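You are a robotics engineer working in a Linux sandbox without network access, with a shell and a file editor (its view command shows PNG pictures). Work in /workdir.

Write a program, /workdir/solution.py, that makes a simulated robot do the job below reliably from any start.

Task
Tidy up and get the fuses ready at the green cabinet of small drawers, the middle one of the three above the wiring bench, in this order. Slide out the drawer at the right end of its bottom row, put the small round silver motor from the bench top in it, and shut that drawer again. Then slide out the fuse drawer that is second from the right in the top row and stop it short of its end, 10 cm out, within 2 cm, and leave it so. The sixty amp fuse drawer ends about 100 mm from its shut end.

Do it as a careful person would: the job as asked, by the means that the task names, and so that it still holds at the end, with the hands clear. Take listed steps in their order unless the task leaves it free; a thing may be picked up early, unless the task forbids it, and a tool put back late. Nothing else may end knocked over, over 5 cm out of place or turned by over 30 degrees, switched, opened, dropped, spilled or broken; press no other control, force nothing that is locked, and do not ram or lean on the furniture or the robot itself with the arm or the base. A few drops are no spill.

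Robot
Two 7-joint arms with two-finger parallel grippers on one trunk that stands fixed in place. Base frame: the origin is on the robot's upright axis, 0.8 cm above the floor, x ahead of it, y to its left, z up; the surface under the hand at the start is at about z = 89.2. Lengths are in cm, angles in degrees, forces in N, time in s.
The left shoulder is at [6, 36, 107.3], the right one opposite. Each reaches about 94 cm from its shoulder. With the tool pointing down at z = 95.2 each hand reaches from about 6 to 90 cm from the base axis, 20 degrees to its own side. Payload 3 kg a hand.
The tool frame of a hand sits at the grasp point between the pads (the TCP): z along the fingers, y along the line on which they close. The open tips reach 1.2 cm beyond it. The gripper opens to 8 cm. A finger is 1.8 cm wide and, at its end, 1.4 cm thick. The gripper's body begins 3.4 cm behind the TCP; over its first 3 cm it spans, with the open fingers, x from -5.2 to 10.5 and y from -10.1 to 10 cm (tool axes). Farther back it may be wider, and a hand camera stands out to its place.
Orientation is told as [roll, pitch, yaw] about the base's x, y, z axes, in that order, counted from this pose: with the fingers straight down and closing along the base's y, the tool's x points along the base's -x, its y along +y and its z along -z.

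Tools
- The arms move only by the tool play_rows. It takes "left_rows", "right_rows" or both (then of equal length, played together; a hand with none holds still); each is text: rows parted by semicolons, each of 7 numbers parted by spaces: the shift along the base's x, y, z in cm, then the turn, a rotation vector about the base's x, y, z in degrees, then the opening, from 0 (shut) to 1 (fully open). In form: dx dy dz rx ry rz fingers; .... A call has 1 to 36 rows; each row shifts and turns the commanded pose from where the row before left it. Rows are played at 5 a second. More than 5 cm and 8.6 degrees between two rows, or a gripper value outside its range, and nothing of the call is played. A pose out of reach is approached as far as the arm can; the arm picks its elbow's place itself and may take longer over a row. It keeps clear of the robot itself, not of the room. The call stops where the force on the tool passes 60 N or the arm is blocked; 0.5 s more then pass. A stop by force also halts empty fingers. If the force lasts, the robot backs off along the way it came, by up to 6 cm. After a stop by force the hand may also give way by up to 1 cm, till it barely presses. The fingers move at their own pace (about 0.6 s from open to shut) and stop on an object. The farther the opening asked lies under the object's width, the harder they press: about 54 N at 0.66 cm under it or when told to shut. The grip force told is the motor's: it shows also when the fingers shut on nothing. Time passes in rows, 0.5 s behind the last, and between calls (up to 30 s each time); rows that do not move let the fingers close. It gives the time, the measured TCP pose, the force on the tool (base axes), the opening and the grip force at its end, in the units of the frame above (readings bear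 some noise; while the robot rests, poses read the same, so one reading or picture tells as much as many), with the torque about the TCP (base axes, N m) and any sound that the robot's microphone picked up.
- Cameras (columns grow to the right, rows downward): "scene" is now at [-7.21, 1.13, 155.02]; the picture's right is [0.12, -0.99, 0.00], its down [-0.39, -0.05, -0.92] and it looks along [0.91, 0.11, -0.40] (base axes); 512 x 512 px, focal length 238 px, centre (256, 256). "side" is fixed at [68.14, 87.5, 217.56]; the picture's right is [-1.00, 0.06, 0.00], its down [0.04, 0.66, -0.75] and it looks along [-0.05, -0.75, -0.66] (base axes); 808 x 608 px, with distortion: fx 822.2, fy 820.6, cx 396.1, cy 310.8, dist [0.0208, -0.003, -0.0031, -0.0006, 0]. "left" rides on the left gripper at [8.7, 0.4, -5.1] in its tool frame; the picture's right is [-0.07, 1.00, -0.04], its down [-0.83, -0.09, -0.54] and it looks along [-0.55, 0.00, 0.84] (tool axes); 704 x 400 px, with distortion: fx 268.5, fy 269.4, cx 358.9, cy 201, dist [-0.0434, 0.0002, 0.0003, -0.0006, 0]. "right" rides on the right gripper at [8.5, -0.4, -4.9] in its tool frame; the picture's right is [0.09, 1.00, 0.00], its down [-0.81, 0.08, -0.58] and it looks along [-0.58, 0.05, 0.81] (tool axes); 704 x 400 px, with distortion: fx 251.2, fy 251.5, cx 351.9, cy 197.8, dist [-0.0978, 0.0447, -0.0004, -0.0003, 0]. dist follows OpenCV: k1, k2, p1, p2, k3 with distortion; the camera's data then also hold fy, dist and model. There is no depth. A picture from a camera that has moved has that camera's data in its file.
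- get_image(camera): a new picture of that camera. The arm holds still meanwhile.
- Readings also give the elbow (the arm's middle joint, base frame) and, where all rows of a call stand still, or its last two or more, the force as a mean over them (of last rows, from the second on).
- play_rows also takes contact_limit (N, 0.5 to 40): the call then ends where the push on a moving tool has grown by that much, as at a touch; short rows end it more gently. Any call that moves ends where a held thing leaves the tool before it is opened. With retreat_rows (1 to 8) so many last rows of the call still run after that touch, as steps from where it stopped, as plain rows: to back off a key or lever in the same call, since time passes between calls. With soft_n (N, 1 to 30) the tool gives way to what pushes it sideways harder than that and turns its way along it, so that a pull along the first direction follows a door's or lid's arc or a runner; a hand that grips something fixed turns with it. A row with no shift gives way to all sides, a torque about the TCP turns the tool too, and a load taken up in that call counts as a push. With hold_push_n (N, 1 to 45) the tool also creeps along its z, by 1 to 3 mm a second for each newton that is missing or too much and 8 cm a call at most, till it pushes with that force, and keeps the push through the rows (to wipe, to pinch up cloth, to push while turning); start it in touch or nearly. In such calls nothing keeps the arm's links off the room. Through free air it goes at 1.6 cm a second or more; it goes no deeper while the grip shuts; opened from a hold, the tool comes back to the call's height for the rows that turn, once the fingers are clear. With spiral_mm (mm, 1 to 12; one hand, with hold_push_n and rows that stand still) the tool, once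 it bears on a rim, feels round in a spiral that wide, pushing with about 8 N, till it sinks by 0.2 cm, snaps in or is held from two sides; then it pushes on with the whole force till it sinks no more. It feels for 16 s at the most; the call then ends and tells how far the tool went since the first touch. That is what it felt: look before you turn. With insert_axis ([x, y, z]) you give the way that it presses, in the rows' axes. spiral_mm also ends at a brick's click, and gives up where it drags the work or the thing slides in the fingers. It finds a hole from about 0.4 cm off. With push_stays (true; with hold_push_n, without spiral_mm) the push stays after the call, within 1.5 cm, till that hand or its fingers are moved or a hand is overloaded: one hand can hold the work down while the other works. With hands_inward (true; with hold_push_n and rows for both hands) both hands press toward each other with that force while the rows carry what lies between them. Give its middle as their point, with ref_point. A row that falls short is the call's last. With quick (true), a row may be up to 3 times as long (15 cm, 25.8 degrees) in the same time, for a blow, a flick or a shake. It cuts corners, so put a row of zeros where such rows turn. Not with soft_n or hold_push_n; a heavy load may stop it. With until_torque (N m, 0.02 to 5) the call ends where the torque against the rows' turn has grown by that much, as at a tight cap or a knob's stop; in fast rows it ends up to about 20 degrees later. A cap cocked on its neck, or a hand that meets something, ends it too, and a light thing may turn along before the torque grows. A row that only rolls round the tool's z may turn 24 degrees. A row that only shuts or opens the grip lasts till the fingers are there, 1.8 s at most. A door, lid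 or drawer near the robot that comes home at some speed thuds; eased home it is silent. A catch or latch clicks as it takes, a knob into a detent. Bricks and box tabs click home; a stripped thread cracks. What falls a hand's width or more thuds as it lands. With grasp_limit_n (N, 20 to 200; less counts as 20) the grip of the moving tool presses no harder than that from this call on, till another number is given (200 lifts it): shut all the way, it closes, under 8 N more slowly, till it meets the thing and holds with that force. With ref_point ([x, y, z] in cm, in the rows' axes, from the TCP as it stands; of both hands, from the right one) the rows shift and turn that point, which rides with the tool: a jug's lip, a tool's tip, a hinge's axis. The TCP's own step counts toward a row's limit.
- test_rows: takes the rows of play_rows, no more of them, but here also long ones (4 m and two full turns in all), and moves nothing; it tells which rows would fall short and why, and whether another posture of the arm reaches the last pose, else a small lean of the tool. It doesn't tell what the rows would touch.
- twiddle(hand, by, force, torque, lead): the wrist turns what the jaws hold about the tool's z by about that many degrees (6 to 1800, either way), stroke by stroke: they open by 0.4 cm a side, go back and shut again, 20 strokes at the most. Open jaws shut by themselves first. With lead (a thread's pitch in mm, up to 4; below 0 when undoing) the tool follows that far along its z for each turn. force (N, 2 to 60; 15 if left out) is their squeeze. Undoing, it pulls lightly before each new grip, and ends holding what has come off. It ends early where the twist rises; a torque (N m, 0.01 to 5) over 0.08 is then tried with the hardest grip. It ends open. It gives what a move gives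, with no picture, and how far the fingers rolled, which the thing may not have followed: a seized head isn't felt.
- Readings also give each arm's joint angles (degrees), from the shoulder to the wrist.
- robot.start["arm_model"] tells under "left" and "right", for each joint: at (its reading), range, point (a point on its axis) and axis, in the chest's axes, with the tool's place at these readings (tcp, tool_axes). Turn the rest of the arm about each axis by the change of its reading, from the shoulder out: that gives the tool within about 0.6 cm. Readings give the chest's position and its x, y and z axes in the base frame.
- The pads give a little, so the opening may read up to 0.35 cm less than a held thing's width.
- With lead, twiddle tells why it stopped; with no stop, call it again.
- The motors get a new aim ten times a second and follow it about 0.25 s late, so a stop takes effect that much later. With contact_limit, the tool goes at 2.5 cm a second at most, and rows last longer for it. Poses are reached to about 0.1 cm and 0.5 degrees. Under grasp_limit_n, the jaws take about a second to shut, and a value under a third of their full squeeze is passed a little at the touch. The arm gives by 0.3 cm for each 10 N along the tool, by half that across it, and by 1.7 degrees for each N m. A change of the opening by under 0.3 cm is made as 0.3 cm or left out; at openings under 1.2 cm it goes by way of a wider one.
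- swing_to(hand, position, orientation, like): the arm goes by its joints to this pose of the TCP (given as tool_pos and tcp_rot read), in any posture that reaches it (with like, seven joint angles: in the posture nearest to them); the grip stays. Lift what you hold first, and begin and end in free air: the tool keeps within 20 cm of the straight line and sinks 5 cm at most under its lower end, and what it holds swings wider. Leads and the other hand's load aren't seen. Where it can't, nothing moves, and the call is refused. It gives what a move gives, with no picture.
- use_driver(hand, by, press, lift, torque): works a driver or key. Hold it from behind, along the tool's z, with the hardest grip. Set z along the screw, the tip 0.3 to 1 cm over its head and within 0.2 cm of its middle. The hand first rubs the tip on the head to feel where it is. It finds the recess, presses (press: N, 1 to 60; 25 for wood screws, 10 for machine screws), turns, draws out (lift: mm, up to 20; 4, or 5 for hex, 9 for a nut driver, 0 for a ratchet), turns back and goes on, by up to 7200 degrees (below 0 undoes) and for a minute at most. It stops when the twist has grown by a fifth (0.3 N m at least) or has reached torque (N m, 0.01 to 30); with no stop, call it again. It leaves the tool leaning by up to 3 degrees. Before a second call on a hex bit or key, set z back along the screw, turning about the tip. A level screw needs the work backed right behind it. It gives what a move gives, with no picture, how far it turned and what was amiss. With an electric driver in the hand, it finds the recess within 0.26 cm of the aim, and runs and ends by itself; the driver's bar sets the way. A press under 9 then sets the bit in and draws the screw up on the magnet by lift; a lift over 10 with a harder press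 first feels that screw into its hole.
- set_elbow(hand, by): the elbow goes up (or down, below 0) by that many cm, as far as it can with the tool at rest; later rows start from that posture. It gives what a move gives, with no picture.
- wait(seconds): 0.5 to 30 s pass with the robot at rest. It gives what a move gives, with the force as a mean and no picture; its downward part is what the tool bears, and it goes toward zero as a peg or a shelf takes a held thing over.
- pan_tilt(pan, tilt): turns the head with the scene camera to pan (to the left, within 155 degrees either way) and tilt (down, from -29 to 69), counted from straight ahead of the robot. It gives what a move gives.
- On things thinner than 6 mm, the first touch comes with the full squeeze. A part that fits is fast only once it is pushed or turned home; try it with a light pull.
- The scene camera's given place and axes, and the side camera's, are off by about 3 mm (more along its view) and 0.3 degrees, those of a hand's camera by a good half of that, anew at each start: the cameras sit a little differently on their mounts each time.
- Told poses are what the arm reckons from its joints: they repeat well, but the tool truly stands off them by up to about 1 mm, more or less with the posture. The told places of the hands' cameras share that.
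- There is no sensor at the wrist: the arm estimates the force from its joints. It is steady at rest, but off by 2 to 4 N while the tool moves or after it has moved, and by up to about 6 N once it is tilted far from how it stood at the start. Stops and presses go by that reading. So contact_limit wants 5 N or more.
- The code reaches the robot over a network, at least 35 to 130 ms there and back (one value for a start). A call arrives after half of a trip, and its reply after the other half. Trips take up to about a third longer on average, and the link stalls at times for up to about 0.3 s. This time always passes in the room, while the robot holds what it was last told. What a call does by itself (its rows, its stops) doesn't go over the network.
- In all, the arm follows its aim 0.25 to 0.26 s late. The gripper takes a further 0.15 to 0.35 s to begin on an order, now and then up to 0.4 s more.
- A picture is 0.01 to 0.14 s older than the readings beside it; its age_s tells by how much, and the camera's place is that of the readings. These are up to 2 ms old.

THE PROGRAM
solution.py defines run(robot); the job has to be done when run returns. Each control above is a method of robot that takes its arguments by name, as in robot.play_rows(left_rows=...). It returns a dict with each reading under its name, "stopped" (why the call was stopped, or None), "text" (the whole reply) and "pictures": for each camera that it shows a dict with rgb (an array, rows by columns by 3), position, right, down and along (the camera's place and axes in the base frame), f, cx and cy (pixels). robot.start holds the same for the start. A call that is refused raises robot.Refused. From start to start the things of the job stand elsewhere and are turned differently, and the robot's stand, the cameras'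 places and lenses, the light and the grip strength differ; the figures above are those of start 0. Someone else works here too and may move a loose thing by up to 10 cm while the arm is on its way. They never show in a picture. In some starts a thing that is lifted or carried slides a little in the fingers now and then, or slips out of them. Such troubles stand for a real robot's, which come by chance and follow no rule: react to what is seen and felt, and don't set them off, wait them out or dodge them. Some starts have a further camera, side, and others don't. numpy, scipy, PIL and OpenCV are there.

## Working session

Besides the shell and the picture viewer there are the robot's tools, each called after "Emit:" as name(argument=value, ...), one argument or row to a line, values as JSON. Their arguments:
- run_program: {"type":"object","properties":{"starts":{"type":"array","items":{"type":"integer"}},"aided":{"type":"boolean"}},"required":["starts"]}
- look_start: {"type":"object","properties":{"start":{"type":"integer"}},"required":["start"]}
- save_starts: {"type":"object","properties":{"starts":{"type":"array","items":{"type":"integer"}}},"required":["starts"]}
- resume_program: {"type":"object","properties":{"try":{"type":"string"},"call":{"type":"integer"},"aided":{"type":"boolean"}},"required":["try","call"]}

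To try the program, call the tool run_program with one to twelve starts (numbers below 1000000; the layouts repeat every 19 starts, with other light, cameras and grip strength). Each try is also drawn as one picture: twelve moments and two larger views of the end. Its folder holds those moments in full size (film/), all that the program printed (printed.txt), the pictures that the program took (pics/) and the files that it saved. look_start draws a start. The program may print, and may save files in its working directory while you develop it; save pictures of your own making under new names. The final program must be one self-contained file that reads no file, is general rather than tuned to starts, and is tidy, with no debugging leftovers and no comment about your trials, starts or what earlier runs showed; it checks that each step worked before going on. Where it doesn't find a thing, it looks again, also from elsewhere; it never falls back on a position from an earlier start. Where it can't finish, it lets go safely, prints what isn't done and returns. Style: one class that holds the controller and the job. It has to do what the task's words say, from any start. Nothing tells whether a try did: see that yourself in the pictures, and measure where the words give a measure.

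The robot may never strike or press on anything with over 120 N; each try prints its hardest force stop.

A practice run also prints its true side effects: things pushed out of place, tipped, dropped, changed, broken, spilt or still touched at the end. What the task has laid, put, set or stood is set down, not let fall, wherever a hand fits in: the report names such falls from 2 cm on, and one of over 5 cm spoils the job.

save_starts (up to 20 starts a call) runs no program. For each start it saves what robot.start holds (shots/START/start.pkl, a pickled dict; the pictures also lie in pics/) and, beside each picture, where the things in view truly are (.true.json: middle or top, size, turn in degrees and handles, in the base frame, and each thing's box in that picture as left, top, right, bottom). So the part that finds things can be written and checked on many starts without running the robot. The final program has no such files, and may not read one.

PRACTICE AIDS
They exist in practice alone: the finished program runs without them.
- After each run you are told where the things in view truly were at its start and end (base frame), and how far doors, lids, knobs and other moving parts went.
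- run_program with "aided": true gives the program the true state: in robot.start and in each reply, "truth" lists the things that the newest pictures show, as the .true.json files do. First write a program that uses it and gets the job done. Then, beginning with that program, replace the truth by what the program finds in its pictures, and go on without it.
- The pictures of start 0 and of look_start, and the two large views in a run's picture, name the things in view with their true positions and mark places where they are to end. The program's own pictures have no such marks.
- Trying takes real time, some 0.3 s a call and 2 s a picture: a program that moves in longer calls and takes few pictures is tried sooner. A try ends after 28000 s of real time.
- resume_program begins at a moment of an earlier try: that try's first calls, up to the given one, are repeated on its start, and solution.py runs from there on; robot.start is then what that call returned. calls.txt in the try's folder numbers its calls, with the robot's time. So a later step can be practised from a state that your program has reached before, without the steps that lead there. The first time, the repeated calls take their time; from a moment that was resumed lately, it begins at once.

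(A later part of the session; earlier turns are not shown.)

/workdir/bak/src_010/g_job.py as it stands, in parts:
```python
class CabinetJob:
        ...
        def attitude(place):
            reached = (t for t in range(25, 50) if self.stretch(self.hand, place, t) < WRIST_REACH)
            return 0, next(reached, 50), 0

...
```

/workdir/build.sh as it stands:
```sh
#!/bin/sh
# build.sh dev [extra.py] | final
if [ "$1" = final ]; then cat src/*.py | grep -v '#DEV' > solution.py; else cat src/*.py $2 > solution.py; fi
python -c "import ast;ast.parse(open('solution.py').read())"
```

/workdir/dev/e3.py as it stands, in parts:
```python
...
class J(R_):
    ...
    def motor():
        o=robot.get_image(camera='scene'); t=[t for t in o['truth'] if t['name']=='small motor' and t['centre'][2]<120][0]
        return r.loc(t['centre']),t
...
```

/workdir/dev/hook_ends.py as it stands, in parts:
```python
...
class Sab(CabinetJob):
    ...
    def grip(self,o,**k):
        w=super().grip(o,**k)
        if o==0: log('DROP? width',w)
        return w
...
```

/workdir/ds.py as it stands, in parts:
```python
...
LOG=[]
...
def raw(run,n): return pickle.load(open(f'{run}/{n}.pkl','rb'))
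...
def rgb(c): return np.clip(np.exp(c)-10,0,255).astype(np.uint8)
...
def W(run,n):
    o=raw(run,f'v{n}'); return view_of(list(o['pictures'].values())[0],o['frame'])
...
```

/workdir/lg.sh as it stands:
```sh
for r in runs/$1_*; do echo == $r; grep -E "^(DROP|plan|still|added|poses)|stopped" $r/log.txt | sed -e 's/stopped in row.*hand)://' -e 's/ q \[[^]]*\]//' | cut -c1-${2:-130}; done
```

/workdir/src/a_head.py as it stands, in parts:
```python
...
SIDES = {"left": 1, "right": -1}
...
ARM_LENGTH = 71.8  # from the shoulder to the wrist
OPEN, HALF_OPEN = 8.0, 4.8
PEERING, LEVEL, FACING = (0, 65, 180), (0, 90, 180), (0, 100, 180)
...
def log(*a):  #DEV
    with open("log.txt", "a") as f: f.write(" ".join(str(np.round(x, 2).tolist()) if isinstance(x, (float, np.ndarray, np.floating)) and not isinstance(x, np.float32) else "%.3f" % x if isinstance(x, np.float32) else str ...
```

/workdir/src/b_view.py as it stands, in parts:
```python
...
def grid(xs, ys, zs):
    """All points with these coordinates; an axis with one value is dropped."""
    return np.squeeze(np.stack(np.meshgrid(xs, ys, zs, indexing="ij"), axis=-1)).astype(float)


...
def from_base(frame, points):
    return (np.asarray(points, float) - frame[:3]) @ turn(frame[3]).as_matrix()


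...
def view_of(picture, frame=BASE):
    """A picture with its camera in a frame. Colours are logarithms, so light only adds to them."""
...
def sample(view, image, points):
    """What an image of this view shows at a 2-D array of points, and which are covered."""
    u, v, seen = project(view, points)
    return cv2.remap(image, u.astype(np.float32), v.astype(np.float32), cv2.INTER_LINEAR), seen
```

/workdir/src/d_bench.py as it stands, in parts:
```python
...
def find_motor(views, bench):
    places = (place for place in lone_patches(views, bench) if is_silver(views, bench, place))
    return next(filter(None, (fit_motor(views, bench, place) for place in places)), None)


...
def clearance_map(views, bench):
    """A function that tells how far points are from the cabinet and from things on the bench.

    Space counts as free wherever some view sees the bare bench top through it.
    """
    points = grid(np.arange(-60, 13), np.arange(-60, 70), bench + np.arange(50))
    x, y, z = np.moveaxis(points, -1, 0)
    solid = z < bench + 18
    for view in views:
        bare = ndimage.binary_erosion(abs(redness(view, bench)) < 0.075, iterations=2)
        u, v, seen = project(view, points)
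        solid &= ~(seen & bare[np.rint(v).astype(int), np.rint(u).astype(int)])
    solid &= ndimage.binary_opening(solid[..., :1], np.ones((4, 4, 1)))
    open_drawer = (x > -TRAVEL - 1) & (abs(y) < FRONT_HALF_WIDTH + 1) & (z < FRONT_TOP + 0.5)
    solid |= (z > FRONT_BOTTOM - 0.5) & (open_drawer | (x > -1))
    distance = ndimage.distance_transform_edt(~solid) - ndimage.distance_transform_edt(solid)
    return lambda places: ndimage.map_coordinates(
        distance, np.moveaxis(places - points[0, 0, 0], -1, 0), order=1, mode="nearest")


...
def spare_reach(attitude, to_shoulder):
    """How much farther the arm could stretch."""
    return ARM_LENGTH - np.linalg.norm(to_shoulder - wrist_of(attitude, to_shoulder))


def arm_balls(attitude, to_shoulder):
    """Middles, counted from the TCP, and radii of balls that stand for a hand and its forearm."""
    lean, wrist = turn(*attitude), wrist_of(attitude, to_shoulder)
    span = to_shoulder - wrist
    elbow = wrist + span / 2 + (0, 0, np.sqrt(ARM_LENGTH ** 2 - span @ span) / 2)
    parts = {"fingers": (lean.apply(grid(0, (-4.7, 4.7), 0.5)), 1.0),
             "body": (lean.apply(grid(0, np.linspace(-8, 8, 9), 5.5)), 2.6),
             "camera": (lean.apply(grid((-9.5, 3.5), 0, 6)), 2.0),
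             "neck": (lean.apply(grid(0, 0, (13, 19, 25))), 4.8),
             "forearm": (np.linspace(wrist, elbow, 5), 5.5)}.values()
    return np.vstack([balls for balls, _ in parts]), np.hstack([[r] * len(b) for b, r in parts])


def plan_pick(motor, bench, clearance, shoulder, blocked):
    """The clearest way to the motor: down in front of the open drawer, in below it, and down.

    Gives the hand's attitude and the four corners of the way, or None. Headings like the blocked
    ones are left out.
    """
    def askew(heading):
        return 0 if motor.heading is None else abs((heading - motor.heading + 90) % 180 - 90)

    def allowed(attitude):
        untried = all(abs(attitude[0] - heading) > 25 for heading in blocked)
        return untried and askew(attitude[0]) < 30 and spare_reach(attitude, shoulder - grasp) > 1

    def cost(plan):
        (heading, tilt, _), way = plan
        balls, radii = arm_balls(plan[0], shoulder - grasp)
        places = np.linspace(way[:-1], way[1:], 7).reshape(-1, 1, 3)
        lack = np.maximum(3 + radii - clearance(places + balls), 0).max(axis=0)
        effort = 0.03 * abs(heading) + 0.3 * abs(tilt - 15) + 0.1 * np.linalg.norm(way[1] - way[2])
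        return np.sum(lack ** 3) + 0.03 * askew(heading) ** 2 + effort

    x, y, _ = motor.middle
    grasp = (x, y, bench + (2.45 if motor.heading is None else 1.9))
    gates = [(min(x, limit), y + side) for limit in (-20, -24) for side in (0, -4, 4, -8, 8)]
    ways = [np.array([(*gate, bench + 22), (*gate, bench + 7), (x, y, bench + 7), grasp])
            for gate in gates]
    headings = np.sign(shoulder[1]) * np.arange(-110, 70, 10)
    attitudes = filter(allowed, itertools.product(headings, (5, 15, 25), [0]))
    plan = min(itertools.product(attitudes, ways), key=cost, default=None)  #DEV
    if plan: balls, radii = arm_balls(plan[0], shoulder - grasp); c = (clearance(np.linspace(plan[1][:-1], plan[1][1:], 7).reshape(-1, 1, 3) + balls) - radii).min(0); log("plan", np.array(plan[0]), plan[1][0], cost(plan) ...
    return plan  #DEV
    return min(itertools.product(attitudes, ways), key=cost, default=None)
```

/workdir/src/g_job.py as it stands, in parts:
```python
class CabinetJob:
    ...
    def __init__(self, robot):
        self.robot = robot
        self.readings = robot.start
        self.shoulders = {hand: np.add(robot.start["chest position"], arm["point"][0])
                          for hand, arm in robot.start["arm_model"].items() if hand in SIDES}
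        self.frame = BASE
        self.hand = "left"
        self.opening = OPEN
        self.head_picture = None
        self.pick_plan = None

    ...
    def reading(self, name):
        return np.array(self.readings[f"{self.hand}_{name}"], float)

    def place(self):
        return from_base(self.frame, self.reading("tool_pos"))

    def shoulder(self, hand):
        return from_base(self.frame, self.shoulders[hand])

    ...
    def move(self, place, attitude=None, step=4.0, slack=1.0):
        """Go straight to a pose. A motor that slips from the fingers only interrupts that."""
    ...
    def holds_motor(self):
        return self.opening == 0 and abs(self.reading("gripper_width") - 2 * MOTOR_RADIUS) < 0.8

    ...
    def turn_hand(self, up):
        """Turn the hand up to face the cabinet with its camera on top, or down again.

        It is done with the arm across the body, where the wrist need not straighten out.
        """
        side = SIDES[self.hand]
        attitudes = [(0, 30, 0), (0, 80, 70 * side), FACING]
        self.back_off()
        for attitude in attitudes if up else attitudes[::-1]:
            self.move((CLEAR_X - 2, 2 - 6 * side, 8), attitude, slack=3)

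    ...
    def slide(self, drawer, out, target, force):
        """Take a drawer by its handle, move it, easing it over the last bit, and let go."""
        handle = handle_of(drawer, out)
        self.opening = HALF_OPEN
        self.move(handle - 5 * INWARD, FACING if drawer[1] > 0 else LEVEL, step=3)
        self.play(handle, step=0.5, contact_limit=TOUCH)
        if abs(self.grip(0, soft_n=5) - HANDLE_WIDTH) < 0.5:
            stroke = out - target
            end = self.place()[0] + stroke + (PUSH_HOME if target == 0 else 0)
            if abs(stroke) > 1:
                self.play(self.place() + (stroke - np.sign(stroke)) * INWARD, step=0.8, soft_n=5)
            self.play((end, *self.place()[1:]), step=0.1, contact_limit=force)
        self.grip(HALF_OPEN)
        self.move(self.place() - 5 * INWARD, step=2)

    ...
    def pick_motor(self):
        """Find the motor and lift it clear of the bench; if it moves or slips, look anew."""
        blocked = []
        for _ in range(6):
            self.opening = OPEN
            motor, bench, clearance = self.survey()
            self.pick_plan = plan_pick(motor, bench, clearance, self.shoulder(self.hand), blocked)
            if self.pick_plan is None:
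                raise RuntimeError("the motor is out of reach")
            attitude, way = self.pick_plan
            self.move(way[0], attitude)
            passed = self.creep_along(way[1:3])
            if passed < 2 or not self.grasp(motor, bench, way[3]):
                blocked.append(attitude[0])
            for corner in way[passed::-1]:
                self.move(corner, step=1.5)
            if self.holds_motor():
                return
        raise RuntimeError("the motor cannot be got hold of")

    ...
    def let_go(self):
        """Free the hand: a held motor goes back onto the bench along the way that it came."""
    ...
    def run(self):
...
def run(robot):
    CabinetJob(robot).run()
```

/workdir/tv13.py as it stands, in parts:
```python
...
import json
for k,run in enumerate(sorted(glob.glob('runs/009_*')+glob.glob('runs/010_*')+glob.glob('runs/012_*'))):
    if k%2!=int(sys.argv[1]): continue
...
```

View /workdir/pics/a.png

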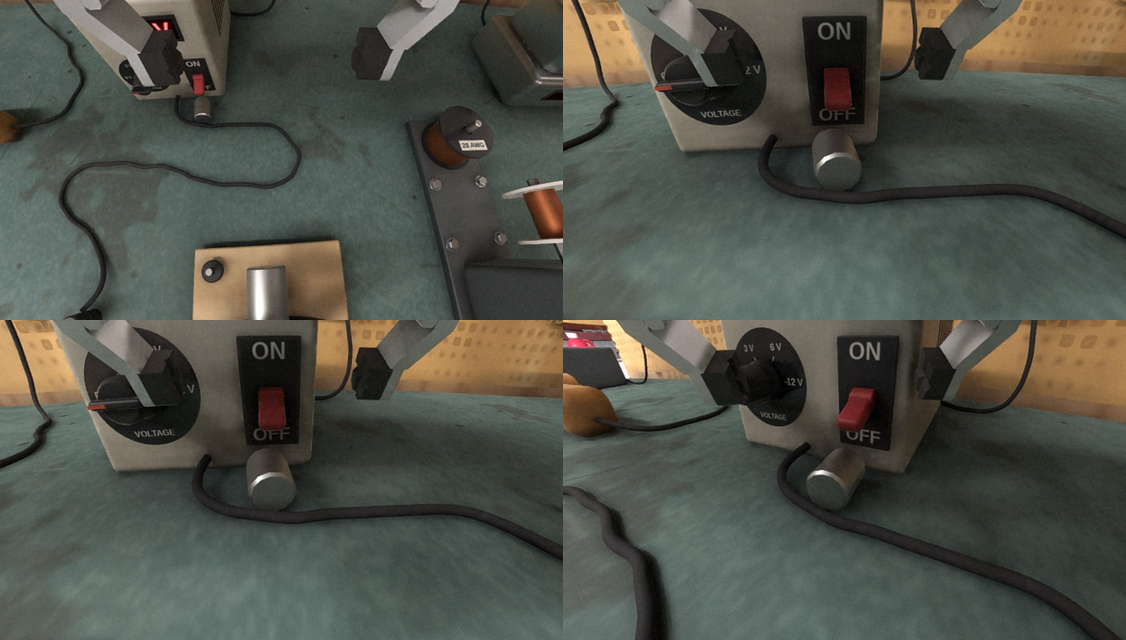

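```bash
cd /workdir && python - <<'E'
p='/workdir/src/d_bench.py'; s=open(p).read()
s=s.replace('''"fingers": (lean.apply(grid(0, (-4.7, 4.7), 0.5)), 1.0),''','''"fingers": (lean.apply(grid(0, (-3.6, 0, 3.6), 0.5)), 1.0),''')
s=s.replace('''    solid &= ndimage.binary_opening(solid[..., :1], np.ones((4, 4, 1)))
''','''    footprints = ndimage.binary_opening(solid[..., 0], np.ones((4, 4)))
    overhangs = ndimage.binary_dilation(footprints, iterations=3)
    solid &= np.where(z < bench + 4, footprints[..., None], overhangs[..., None])
''')
a=s.index('def plan_pick')
s=s[:a]+'''def plan_pick(motor, bench, clearance, shoulder, blocked):
    """The clearest way to the motor: down in front of the open drawer, in below it, and down.

    Gives the hand's attitude and the four corners of the way, or None if there is no way.
    Headings like the blocked ones are left out.
    """
    def askew(heading):
        return 0 if motor.heading is None else abs((heading - motor.heading + 45) % 90 - 45)

    def allowed(attitude):
        untried = all(abs(attitude[0] - heading) > 25 for heading in blocked)
        return untried and askew(attitude[0]) < 30 and spare_reach(attitude, shoulder - grasp) > 1

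    def gaps(attitude, way):
        balls, radii = arm_balls(attitude, shoulder - grasp)
        places = np.linspace(way[:-1], way[1:], 7).reshape(-1, 1, 3)
        return clearance(places + balls).min(axis=0) - radii

    def cost(plan):
        (heading, tilt, _), way = plan
        crowding = np.sum(np.maximum(3 - gaps(*plan), 0) ** 3)
        oddness = 0.03 * abs(heading) + 0.3 * abs(tilt - 15) + 0.03 * askew(heading) ** 2
        open_ground = min(10, *clearance(way[1:2] - (0, 0, 5)))
        return crowding + oddness + 0.1 * np.linalg.norm(way[1] - way[2]) - 0.3 * open_ground

    x, y, _ = motor.middle
    grasp = (x, y, bench + (2.45 if motor.heading is None else 1.9))
    gates = itertools.product({-20, -24, min(x, -20)}, y + np.array([0, -4, 4, -8, 8]))
    ways = [np.array([(*gate, bench + 22), (*gate, bench + 7), (x, y, bench + 7), grasp])
            for gate in gates]
    headings = np.sign(shoulder[1]) * np.arange(-110, 70, 10)
    attitudes = filter(allowed, itertools.product(headings, (5, 15, 25), [0]))
    plan = min(itertools.product(attitudes, ways), key=cost, default=None)
    if plan: log("plan", np.array(plan[0]), plan[1][0], cost(plan), gaps(*plan).min(), gaps(*plan).argmin())  #DEV
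    return plan if plan and gaps(*plan).min() > -2 else None
'''
open(p,'w').write(s)
p='/workdir/src/g_job.py'; s=open(p).read()
s=s.replace('''        blocked = []
        for _ in range(6):
            self.opening = OPEN
''','''        blocked = []
        for _ in range(6):
''').replace('''            attitude, way = self.pick_plan
            self.move(way[0], attitude)
''','''            attitude, way = self.pick_plan
            self.opening = MOTOR_OPEN
            self.move(way[0], attitude)
''').replace('''        side = SIDES[self.hand]
        circuit =''','''        self.opening = OPEN
        side = SIDES[self.hand]
        circuit =''').replace('HALF_OPEN','HANDLE_OPEN')
open(p,'w').write(s)
p='/workdir/src/a_head.py'; s=open(p).read()
s=s.replace("OPEN, HALF_OPEN = 8.0, 4.8","OPEN, MOTOR_OPEN, HANDLE_OPEN = 8.0, 5.8, 4.8")
open(p,'w').write(s)
s=open('/workdir/tv13.py').read()
s=s.replace("glob.glob('runs/012_*')","glob.glob('runs/01[234]_*')")
s=s[:s.index("            need=")]+"            o=eval('['+old[0][5:].replace('] ','],').replace(', ',',').replace(' ',',')+']'); n=LOG[-1]; print(run[5:].replace('start',''),hand,m.middle[:2].round().astype(int),m.heading and round(m.heading),'OLD',np.array(o[0][:2],int),o[3],'NEW',n[1][:2].astype(int),n[2][:2].round().astype(int),'%.1f %d'%n[4:],'' if p else 'REFUSED',flush=True)\n"
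open('/workdir/tv13.py','w').write(s)
E
(python tv13.py 0 > /tmp/a0 & python tv13.py 1 > /tmp/a1; wait); cat /tmp/a0 /tmp/a1 | sort
```

```text
009_10 r [-17   4] None OLD [10 15] 2.81 NEW [10 15] [-20   4] 2.8 3 
009_10 r [-23   3] None OLD [-60  15] 3.68 NEW [-60  15] [-23   3] 3.7 12 
009_11 r [-19   5] None OLD [ 0 15] 2.62 NEW [ 0 15] [-20   5] 2.6 3 
009_27 r [-18   6] None OLD [ 0 15] 2.84 NEW [ 0 15] [-20   6] 2.8 3 
009_27 r [-20  -2] None OLD [-60  15] 0.22 NEW [-60  25] [-20   2] 0.7 3 
009_31 l [-18   3] None OLD [30 15] 3.39 NEW [20 15] [-20   3] 2.3 3 
009_31 l [-23   0] None OLD [-60  15] 2.86 NEW [-70  15] [-23   4] 3.5 3 
010_38 r [-17   4] None OLD [ 0 15] 2.38 NEW [ 0 15] [-20   4] 2.4 3 
010_39 l [-12  -1] None OLD [10 15] 3.06 NEW [10 15] [-20   7] 3.1 3 
010_39 l [-17   5] None OLD [ 0 15] 2.65 NEW [ 0 15] [-20   5] 2.7 3 
010_40 r [-14   2] None OLD [10 15] 2.97 NEW [10 15] [-20   6] 3.0 3 
010_41 l [-19   4] None OLD [-30  15] 2.73 NEW [-40  15] [-20   4] 2.8 3 
010_42 r [-14   1] None OLD [10 15] 2.59 NEW [10 15] [-20   5] 2.6 3 
010_43 r [-18   4] None OLD [20 15] 2.49 NEW [20 15] [-20   4] 2.5 3 
010_44 l [-13   4] None OLD [ 0 15] 3.26 NEW [ 0 15] [-20   4] 3.3 3 
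010_45 r [-17   5] None OLD [ 0 15] 2.89 NEW [ 0 15] [-20   5] 2.8 3 
012_13 r [-17   4] None OLD [10 15] 2.69 NEW [10 15] [-20   4] 2.7 3 
012_14 r [-15   0] None OLD [20 15] 2.35 NEW [-50  15] [-20   4] 2.6 3 
012_14 r [-9 -6] None OLD [-10   5] 1.16 NEW [-10   5] [-20   2] 1.2 3 
012_14 r [7 3] 0 OLD [ 0 15] 3.05 NEW [10 25] [-20   7] 1.4 20 
012_16 l [-12   5] None OLD [ 0 15] 2.7 NEW [ 0 15] [-20   9] 3.7 12 
012_16 l [-21   5] 0 OLD [0 5] 2.44 NEW [-90  15] [-21   5] 2.6 3 
012_16 l [-7  5] None OLD [ 0 15] 3.0 NEW [10 15] [-20   5] 2.5 11 
012_17 r [-17   3] None OLD [20 15] 2.87 NEW [-30  15] [-20   7] 2.8 3 
012_17 r [2 4] 2 OLD [ 0 15] 3.05 NEW [ 0 15] [-20   4] 2.9 11 
013_13 r [-17   4] None OLD [10 15] 2.29 NEW [10 15] [-20   4] 2.3 3 
013_13 r [-25   5] -22 OLD [0 5] 0.96 NEW [60  5] [-24   5] 1.1 11 
013_14 r [-15   0] None OLD [-60  15] 3.15 NEW [-60  15] [-20   4] 3.2 3 
013_14 r [-24   0] None OLD [-60  15] 2.46 NEW [-60  15] [-24   0] 2.5 12 
013_14 r [-25  -1] 76 OLD [80  5] -0.89 NEW [80  5] [-24   3] -0.9 12 
013_15 r [-14  24] 5 OLD [ 0 25] 1.3 NEW [10 25] [-20  24] -2.4 13 REFUSED
013_15 r [-17   4] None OLD [10 15] 2.31 NEW [10 15] [-20   4] 2.3 3 
013_15 r [-24   4] None OLD [-60  15] 2.91 NEW [-60  15] [-24   4] 2.9 12 
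014_18 r [-17   5] None OLD [ 0 15] 2.79 NEW [ 0 15] [-20   5] 2.8 3 
014_18 r [-18  -1] None OLD [-60  15] 1.69 NEW [-60  15] [-20   3] 1.7 3 
014_18 r [-22   3] 46 OLD [-50  15] 2.74 NEW [-50  15] [-22   3] 2.7 12 
014_9 l [-17   5] None OLD [ 0 15] 2.42 NEW [ 0 15] [-20   5] 2.4 3 
014_9 l [-20   5] None OLD [ 0 15] 2.23 NEW [20 15] [-20   5] 2.5 3 
014_9 l [-23  -4] 84 OLD [-30  25] -3.93 NEW [-90  25] [-23   4] 1.8 13 
```

```bash
cd /workdir && cat > tv14.py <<'E'
exec(open('ds.py').read())
ims=[]
for run in sys.argv[2:]:
    run='runs/'+run
    L=open(run+'/log.txt').read().splitlines()
    i=[i for i,l in enumerate(L) if l.startswith('bench')][0]; n=int(L[i-1].split()[1]); b=float(L[i].split()[1]); hand=L[i-2].split()[1]
    vs=[W(run,k) for k in range(n-3,n+1)]; fr=raw(run,f'v{n}')['frame']
    head=view_of(list(raw(run,'v1')['pictures'].values())[0],fr)
    m=find_motor(vs,b); cl=clearance_map(vs+[head],b); sh=from_base(fr,(6,36*(1 if hand=='l' else -1),107.3))
    top=np.array([*m.middle[:2],b+1]); k=0.08
    g=top+grid(np.arange(16,-16,-k),np.arange(16,-16,-k),0)
    im=np.ascontiguousarray(rgb(np.mean([sample(v,v.colour,g)[0] for v in vs[2:]],0)+0.2))
    for dx,dy in itertools.product(np.arange(-10,10.1,2.5),repeat=2):
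        if np.hypot(dx,dy)>10.7: continue
        p=top+(dx,dy,0)
        mm=SimpleNamespace(middle=np.array([*p[:2],b+1.5]),radius=1.3,heading=None); t=time.time(); plan_pick(mm,b,cl,sh,[]); c=LOG[-1][4]
        cv2.putText(im,'%.1f'%c,(int((16-dy)/k)-13,int((16-dx)/k)+4),0,0.36,(255,255,255) if c>0 else (255,255,0) if c>-2 else (255,60,60),1)
    ims.append(im)
print(time.time()-t)
Image.fromarray(np.hstack(ims)).save(sys.argv[1])
E
(python tv14.py /tmp/m0.png 010_start40 010_start42 012_start14 & python tv14.py /tmp/m1.png 010_start41 009_start31 009_start11; wait); python -c "
from PIL import Image; import numpy as np
Image.fromarray(np.vstack([np.array(Image.open(f'/tmp/m{i}.png')) for i in (0,1)])).save('pics/a.png')"
```

```text
0.10595083236694336
0.1070258617401123
```

View /workdir/pics/a.png

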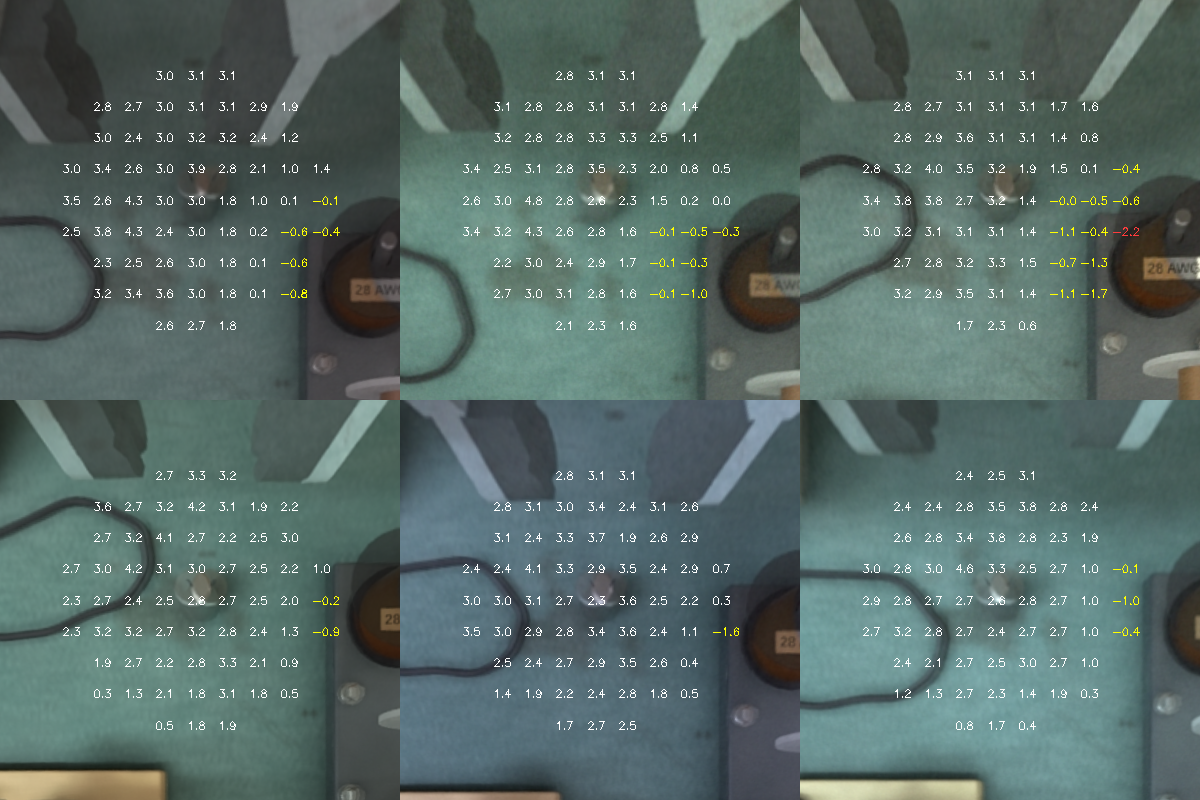

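```bash
cd /workdir && cat > dev/hook_tight.py <<'E'

CNT={'n':0}
class Sab(CabinetJob):
    def survey(self):
        self.last=super().survey(); return self.last
    def pick_motor(self):
        super().pick_motor()
        if CNT['n']: return
        CNT['n']=1; m,b,cl=self.last
        x=-17 if self.hand=='right' else -21
        for y in np.arange(2,-9,-0.5):
            p=plan_pick(SimpleNamespace(middle=np.array([x,y,b+1.5]),heading=None),b,cl,self.shoulder(self.hand),[])
            g=float(open('log.txt').read().splitlines()[-1].split()[-2])
            if g<-0.4: break
        log('DROP target',x,y); self.pick_plan=p; self.let_go()
        super().pick_motor()
    def move(self,place,attitude=None,**k):
        super().move(place,attitude,**k)
        if self.hand=='left' and self.holds_motor() and place[2]==7.8 and place[0]>-10:
            self.grip(self.reading('gripper_width')+0.5); self.grip(0); log('DROP',self.place())
    def set_fuse_drawer(self): pass
def run(robot): Sab(robot).run()
E
./build.sh dev dev/hook_tight.py
```

```text
(no output)
```

Emit:
run_program(
  starts=[14,4,12],
  aided=true,
)

```text
start 14: the program ran to its end; ended at 260 s after 134 calls; force stops 0; side effects: none; picture: runs/015_start14/film.png
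truly, at the start (base frame, cm): small motor drawer middle [86.5, -8.7, 130.1], slid to 2.57 (shut 0.0, open 13.3); small motor middle [65.4, -7.6, 91.2], turned -75.0 degrees; sixty amp fuse drawer middle [89.3, 0.7, 148.7], slid to 0.0 (shut 0.0, open 13.3); iron end cap drawer middle [88.1, -39.7, 130.1], slid to 0.0 (shut 0.0, open 13.3); plastic coupling drawer middle [88.1, -39.7, 136.3], slid to 0.0 (shut 0.0, open 13.3); brass tee drawer middle [88.1, -39.7, 142.5], slid to 0.0 (shut 0.0, open 13.3); tap washer drawer middle [87.9, -49.2, 130.1], slid to 0.0 (shut 0.0, open 13.3); copper lug drawer middle [90.1, 29.2, 130.1], slid to 0.0 (shut 0.0, open 13.3); plastic end cap drawer middle [87.9, -49.2, 136.3], slid to 0.0 (shut 0.0, open 13.3); terminal strip drawer middle [90.1, 29.2, 136.3], slid to 0.0 (shut 0.0, open 13.3); coil winder reset button middle [40.9, -19.4, 105.4], slid to -0.0 (shut 0.0, open 0.4); terminal strip middle [91.5, 29.3, 135.4], turned 77.0 degrees; brass coupling drawer middle [87.9, -49.2, 142.5], slid to 0.0 (shut 0.0, open 13.3); red wire nut drawer middle [90.1, 29.2, 142.5], slid to 0.0 (shut 0.0, open 13.3); coil winder crank middle [44.2, -19.5, 101.6], turned to 0.0 degrees (shut 0.0, open 360.0); copper elbow drawer middle [88.1, -39.7, 148.7], slid to 0.0 (shut 0.0, open 13.3)
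truly, at the end (base frame, cm): small motor drawer middle [89.0, -8.8, 130.1], slid to -0.0 (shut 0.0, open 13.3); small motor middle [87.4, -8.8, 130.0], turned -3.0 degrees; sixty amp fuse drawer middle [89.3, 0.7, 148.7], slid to 0.0 (shut 0.0, open 13.3); coil winder reset button middle [40.9, -19.4, 105.4], slid to -0.0 (shut 0.0, open 0.4); dial knob drawer middle [89.0, -8.8, 136.3], slid to 0.0 (shut 0.0, open 13.3); coil winder crank middle [44.2, -19.5, 101.6], turned to 0.0 degrees (shut 0.0, open 360.0); relay drawer middle [89.0, -8.8, 142.5], slid to 0.0 (shut 0.0, open 13.3); pilot lamp drawer middle [89.3, 0.7, 130.1], slid to 0.0 (shut 0.0, open 13.3); ferrite ring drawer middle [89.3, 0.7, 136.3], slid to 0.0 (shut 0.0, open 13.3); heat-shrink sleeve middle [36.3, 63.1, 94.7], slid to 0.0 (shut 0.0, open 8.6); capacitor drawer middle [89.3, 0.7, 142.5], slid to 0.0 (shut 0.0, open 13.3); yellow wire nut drawer middle [89.0, -8.8, 148.7], slid to 0.0 (shut 0.0, open 13.3); heat gun switch middle [66.9, 54.9, 96.2], turned to -0.0 degrees (shut 0.0, open 50.0); wire splice middle [36.2, 58.8, 92.8], turned -92.0 degrees; magnet wire spool middle [59.4, -19.9, 93.3], turned -92.0 degrees; toggle switch drawer middle [89.6, 10.2, 130.1], slid to 0.0 (shut 0.0, open 13.3)
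truly, parts that move: small motor drawer slides from 0 (shut) to 133 (open) mm: 25.7 at the start, -0 to 129.3 on the way, -0 at the end; sixty amp fuse drawer slides from 0 (shut) to 133 (open) mm: 0 at the start, 0 to 0 on the way, 0 at the end; iron end cap drawer slides from 0 (shut) to 133 (open) mm: 0 at the start, 0 to 0 on the way, 0 at the end; plastic coupling drawer slides from 0 (shut) to 133 (open) mm: 0 at the start, 0 to 0 on the way, 0 at the end; brass tee drawer slides from 0 (shut) to 133 (open) mm: 0 at the start, 0 to 0 on the way, 0 at the end; tap washer drawer slides from 0 (shut) to 133 (open) mm: 0 at the start, 0 to 0 on the way, 0 at the end; copper lug drawer slides from 0 (shut) to 133 (open) mm: 0 at the start, 0 to 0 on the way, 0 at the end; plastic end cap drawer slides from 0 (shut) to 133 (open) mm: 0 at the start, 0 to 0 on the way, 0 at the end

start 4: the program ran to its end; ended at 289 s after 157 calls; force stops 0; side effects: none; picture: runs/015_start4/film.png
truly, at the start (base frame, cm): small motor drawer middle [89.9, -3.0, 130.6], slid to 0.0 (shut 0.0, open 13.3); small motor middle [67.5, -2.2, 91.6], turned -92.0 degrees; sixty amp fuse drawer middle [89.7, 6.5, 149.2], slid to 0.0 (shut 0.0, open 13.3); terminal strip middle [85.0, 34.8, 135.8], turned -98.0 degrees; copper lug drawer middle [88.9, 35.1, 130.6], slid to 0.0 (shut 0.0, open 13.3); terminal strip drawer middle [88.9, 35.1, 136.8], slid to 0.0 (shut 0.0, open 13.3); iron end cap drawer middle [90.7, -33.9, 130.6], slid to 0.0 (shut 0.0, open 13.3); heat sink drawer middle [89.1, 25.6, 130.6], slid to 0.0 (shut 0.0, open 13.3); red wire nut drawer middle [88.9, 35.1, 143.0], slid to -0.0 (shut 0.0, open 13.3); plastic coupling drawer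 middle [90.7, -33.9, 136.8], slid to 0.0 (shut 0.0, open 13.3); cable gland drawer middle [89.1, 25.6, 136.8], slid to 0.0 (shut 0.0, open 13.3); tap washer drawer middle [91.0, -43.4, 130.6], slid to 0.0 (shut 0.0, open 13.3); plastic end cap drawer middle [91.0, -43.4, 136.8], slid to 0.0 (shut 0.0, open 13.3); brass tee drawer middle [90.7, -33.9, 143.0], slid to 0.0 (shut 0.0, open 13.3); blue wire nut drawer middle [89.1, 25.6, 143.0], slid to 0.0 (shut 0.0, open 13.3); brass coupling drawer middle [91.0, -43.4, 143.0], slid to 0.0 (shut 0.0, open 13.3)
truly, at the end (base frame, cm): small motor drawer middle [89.9, -3.0, 130.6], slid to 0.0 (shut 0.0, open 13.3); small motor middle [87.3, -3.1, 130.4], turned 24.0 degrees; sixty amp fuse drawer middle [89.7, 6.5, 149.2], slid to 0.0 (shut 0.0, open 13.3); dial knob drawer middle [89.9, -3.0, 136.8], slid to 0.0 (shut 0.0, open 13.3); relay drawer middle [89.9, -3.0, 143.0], slid to 0.0 (shut 0.0, open 13.3); coil winder crank middle [45.7, -16.1, 102.1], turned to 0.0 degrees (shut 0.0, open 360.0); pilot lamp drawer middle [89.7, 6.5, 130.6], slid to 0.0 (shut 0.0, open 13.3); ferrite ring drawer middle [89.7, 6.5, 136.8], slid to 0.0 (shut 0.0, open 13.3); capacitor drawer middle [89.7, 6.5, 143.0], slid to 0.0 (shut 0.0, open 13.3); yellow wire nut drawer middle [89.9, -3.0, 149.2], slid to 0.0 (shut 0.0, open 13.3); heat gun switch middle [64.3, 59.4, 96.7], turned to -0.0 degrees (shut 0.0, open 50.0); heat-shrink sleeve middle [33.3, 65.9, 95.2], slid to 0.0 (shut 0.0, open 8.6); magnet wire spool middle [61.0, -15.7, 93.8], turned -88.0 degrees; toggle switch drawer middle [89.4, 16.0, 130.6], slid to 0.0 (shut 0.0, open 13.3); heat gun middle [58.5, 58.2, 93.2], turned -88.0 degrees; grommet drawer middle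 [89.4, 16.0, 136.8], slid to 0.0 (shut 0.0, open 13.3)
truly, parts that move: small motor drawer slides from 0 (shut) to 133 (open) mm: 0 at the start, 0 to 132.6 on the way, 0 at the end; sixty amp fuse drawer slides from 0 (shut) to 133 (open) mm: 0 at the start, 0 to 0 on the way, 0 at the end; copper lug drawer slides from 0 (shut) to 133 (open) mm: 0 at the start, 0 to 0 on the way, 0 at the end; terminal strip drawer slides from 0 (shut) to 133 (open) mm: 0 at the start, 0 to 0 on the way, 0 at the end; iron end cap drawer slides from 0 (shut) to 133 (open) mm: 0 at the start, 0 to 0 on the way, 0 at the end; heat sink drawer slides from 0 (shut) to 133 (open) mm: 0 at the start, 0 to 0 on the way, 0 at the end; red wire nut drawer slides from 0 (shut) to 133 (open) mm: -0 at the start, -0 to -0 on the way, -0 at the end; plastic coupling drawer slides from 0 (shut) to 133 (open) mm: 0 at the start, 0 to 0 on the way, 0 at the end

start 12: the program ran to its end; ended at 249 s after 132 calls; force stops 0; side effects: none; picture: runs/015_start12/film.png
truly, at the start (base frame, cm): small motor drawer middle [79.2, 2.3, 130.4], slid to 2.57 (shut 0.0, open 13.3); small motor middle [55.8, 4.6, 91.4], turned -88.0 degrees; sixty amp fuse drawer middle [81.4, 11.9, 149.0], slid to 0.0 (shut 0.0, open 13.3); copper lug drawer middle [80.4, 40.4, 130.4], slid to 0.0 (shut 0.0, open 13.3); heat sink drawer middle [80.7, 30.9, 130.4], slid to 0.0 (shut 0.0, open 13.3); terminal strip drawer middle [80.4, 40.4, 136.6], slid to 0.0 (shut 0.0, open 13.3); cable gland drawer middle [80.7, 30.9, 136.6], slid to 0.0 (shut 0.0, open 13.3); tap washer drawer middle [83.3, -38.0, 130.4], slid to 0.0 (shut 0.0, open 13.3); red wire nut drawer middle [80.4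, 40.4, 142.8], slid to 0.0 (shut 0.0, open 13.3); iron end cap drawer middle [82.9, -28.5, 130.4], slid to 0.0 (shut 0.0, open 13.3); plastic end cap drawer middle [83.3, -38.0, 136.6], slid to 0.0 (shut 0.0, open 13.3); blue wire nut drawer middle [80.7, 30.9, 142.8], slid to 0.0 (shut 0.0, open 13.3); plastic coupling drawer middle [82.9, -28.5, 136.6], slid to -0.0 (shut 0.0, open 13.3); toggle switch drawer middle [81.1, 21.4, 130.4], slid to 0.0 (shut 0.0, open 13.3); grommet drawer middle [81.1, 21.4, 136.6], slid to 0.0 (shut 0.0, open 13.3); thread tape drawer middle [83.7, -47.5, 130.4], slid to 0.0 (shut 0.0, open 13.3)
truly, at the end (base frame, cm): small motor drawer middle [81.8, 2.4, 130.4], slid to -0.0 (shut 0.0, open 13.3); small motor middle [78.1, 2.2, 130.2], turned -89.0 degrees; sixty amp fuse drawer middle [81.4, 11.9, 149.0], slid to 0.0 (shut 0.0, open 13.3); relay middle [78.1, 0.8, 142.5], turned 96.0 degrees; coil winder reset button middle [34.5, -11.3, 105.7], slid to -0.0 (shut 0.0, open 0.4); dial knob drawer middle [81.8, 2.4, 136.6], slid to 0.0 (shut 0.0, open 13.3); coil winder crank middle [37.7, -11.2, 101.9], turned to 0.0 degrees (shut 0.0, open 360.0); relay drawer middle [81.8, 2.4, 142.8], slid to 0.0 (shut 0.0, open 13.3); pilot lamp drawer middle [81.4, 11.9, 130.4], slid to 0.0 (shut 0.0, open 13.3); water jug middle [28.6, -45.8, 97.5], turned -148.0 degrees; ferrite ring drawer middle [81.4, 11.9, 136.6], slid to 0.0 (shut 0.0, open 13.3); yellow wire nut middle [80.4, 1.2, 148.6], turned 10.0 degrees; capacitor drawer middle [81.4, 11.9, 142.8], slid to 0.0 (shut 0.0, open 13.3); ultrasonic bath start button middle [61.4, -42.9, 94.0], slid to -0.0 (shut 0.0, open 0.4); yellow wire nut drawer middle [81.8, 2.4, 149.0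], slid to 0.0 (shut 0.0, open 13.3); red charger clamp middle [44.5, -65.0, 91.7], turned -88.0 degrees
truly, parts that move: small motor drawer slides from 0 (shut) to 133 (open) mm: 25.7 at the start, -0 to 128.8 on the way, -0 at the end; sixty amp fuse drawer slides from 0 (shut) to 133 (open) mm: 0 at the start, 0 to 0 on the way, 0 at the end; copper lug drawer slides from 0 (shut) to 133 (open) mm: 0 at the start, 0 to 0 on the way, 0 at the end; heat sink drawer slides from 0 (shut) to 133 (open) mm: 0 at the start, 0 to 0 on the way, 0 at the end; terminal strip drawer slides from 0 (shut) to 133 (open) mm: 0 at the start, 0 to 0 on the way, 0 at the end; cable gland drawer slides from 0 (shut) to 133 (open) mm: 0 at the start, 0 to 0 on the way, 0 at the end; tap washer drawer slides from 0 (shut) to 133 (open) mm: 0 at the start, 0 to 0 on the way, 0 at the end; red wire nut drawer slides from 0 (shut) to 133 (open) mm: 0 at the start, 0 to 0 on the way, 0 at the end
```

```bash
cd /workdir; sh lg.sh 015 100 | awk '/^plan/{p=$0;next} {if(p)print p; p=""; print}'; ./build.sh final; wc -l solution.py; awk 'length>100{print FILENAME": "FNR": "length": "$0}' solution.py; python -m pyflakes solution.py 2>&1 | head
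```

```text
== runs/015_start12
poses 0.95 [-17.22, 3.17, -38.94, 1.37] 0.9 [-17.49, 3.38, -38.33, 1.41, -22.84]
plan [30.0, 15.0, 0.0] [-20.0, 3.17, -18.0] -1.81 2.8 12
still 0.96 [0.12, -0.0]
plan [-100.0, 25.0, 0.0] [-24.0, 1.5, -18.0] 196.54 -0.57 13
DROP target -21 -6.5
play l 135.7 [-21.04, -6.43, -36.19]  err 2.36 F [-1.7, 0.4, 0.4] w 2.7 e [21, 27, 134]  the force o
poses 0.91 [-21.19, -4.78, -39.0, 1.47] 0.95 [-20.76, -4.8, -38.78, 1.42, -88.61]
plan [-100.0, 25.0, 0.0] [-20.76, 3.2, -18.0] 59.48 0.52 1
still 0.95 [-0.27, -0.31]
DROP [-7.55, -0.05, 7.71]
added 16.22
play l 240.8 [-0.12, 0.01, 0.02]  err 0.73 F [-2.1, 0.8, -2.5] w 2.19 e [14, 19, 133]  the force on 
== runs/015_start14
poses 0.98 [-15.49, 0.35, -39.09, 1.32] 0.88 [-15.81, 0.5, -38.48, 1.38, -15.07]
plan [-60.0, 15.0, 0.0] [-20.0, 4.35, -18.4] -0.6 3.12 3
still 0.98 [0.14, 0.18]
plan [80.0, 5.0, 0.0] [-24.0, -0.5, -18.4] 64.78 -0.65 12
DROP target -17 -4.5
play r 136.6 [-16.93, -4.5, -37.81]  err 1.14 F [1.0, 0.0, 1.3] w 2.81 e [25, -32, 133]  the force o
poses 0.97 [-17.44, -4.85, -39.03, 1.34] 0.85 [-17.58, -4.69, -38.57, 1.4, -29.47]
plan [70.0, 5.0, 0.0] [-24.0, 3.15, -18.35] 142.37 -1.56 12
still 0.88 [0.4, -0.19]
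play r 210.6 [-7.59, 0.03, 1.19]  err 1.69 F [2.0, 1.7, 1.9] w 2.65 e [25, -30, 133]  the force on t
added 12.54
play r 251.1 [-0.0, 0.01, -0.06]  err 0.68 F [-4.1, 0.3, 0.7] w 2.19 e [24, -33, 134]  the force on 
== runs/015_start4
poses 0.97 [-14.58, 1.68, -39.72, 1.33] 0.9 [-14.39, 1.4, -39.33, 1.35, 47.25]
plan [10.0, 15.0, 0.0] [-20.0, 5.68, -18.8] -1.99 2.67 3
still 0.98 [0.51, -0.11]
play r 106.4 [-20.1, 5.72, -33.59]  err 14.79 F [0.1, 0.9, -0.4] w 0.0 e [24, -28, 133]  the held th
poses 0.94 [-19.46, 5.73, -39.79, 1.39] 0.9 [-18.96, 5.84, -39.7, 1.38, -81.82]
plan [-0.0, 15.0, 0.0] [-20.0, 5.73, -18.8] -2.85 2.54 12
still 0.97 [0.66, -0.12]
plan [80.0, 5.0, 0.0] [-24.0, 4.0, -18.8] 50.93 -0.48 12
DROP target -17 -4.0
play r 158.4 [-24.0, 4.06, -29.59]  err 4.21 F [-0.5, 1.6, 0.8] w 0.0 e [22, -31, 134]  the held thi
play r 173.0 [-24.01, 4.02, -39.06]  err 0.29 F [0.6, -0.2, -1.1] w 0.0 e [26, -30, 132]  the force 
poses 0.98 [-24.53, -0.63, -39.77, 1.37] 0.9 [-24.77, -0.62, -39.19, 1.4, -9.61]
plan [-60.0, 15.0, 0.0] [-24.0, 3.37, -18.8] 0.57 2.0 3
still 0.97 [0.45, -0.5]
play r 239.3 [-7.77, 0.01, 1.03]  err 1.54 F [0.3, 0.8, -2.0] w 2.74 e [27, -28, 131]  the force on 
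added 14.32
play r 280.0 [-0.22, 0.13, 0.02]  err 0.74 F [-5.2, -0.1, -3.5] w 2.2 e [27, -32, 131]  the force on
766 solution.py
solution.py: 115: 101:     up = sum((zs > FRONT_BOTTOM + n * PITCH_Z) & (zs < FRONT_TOP + n * PITCH_Z) for n in range(ROWS))
solution.py: 261: 101:     points = grid(np.arange(-52, 12, step), np.arange(-45, 50, step), bench + np.arange(1.8, 3, 0.5))
solution.py: 267: 101:         sectors = np.sort([cv2.filter2D(tops, -1, kernel) for kernel in patch_filters(step)], axis=0)
solution.py: 299: 102:     ends = np.sort([(half * MOTOR_LENGTH - start_along) / rays_along for half in (-0.5, 0.5)], axis=0)
solution.py: 339: 101:     start, steps = np.array([*place[:2], bench + MOTOR_RADIUS, MOTOR_RADIUS]), [0.4, 0.4, 0.4, -0.15]
python3.13: No module named pyflakes
```

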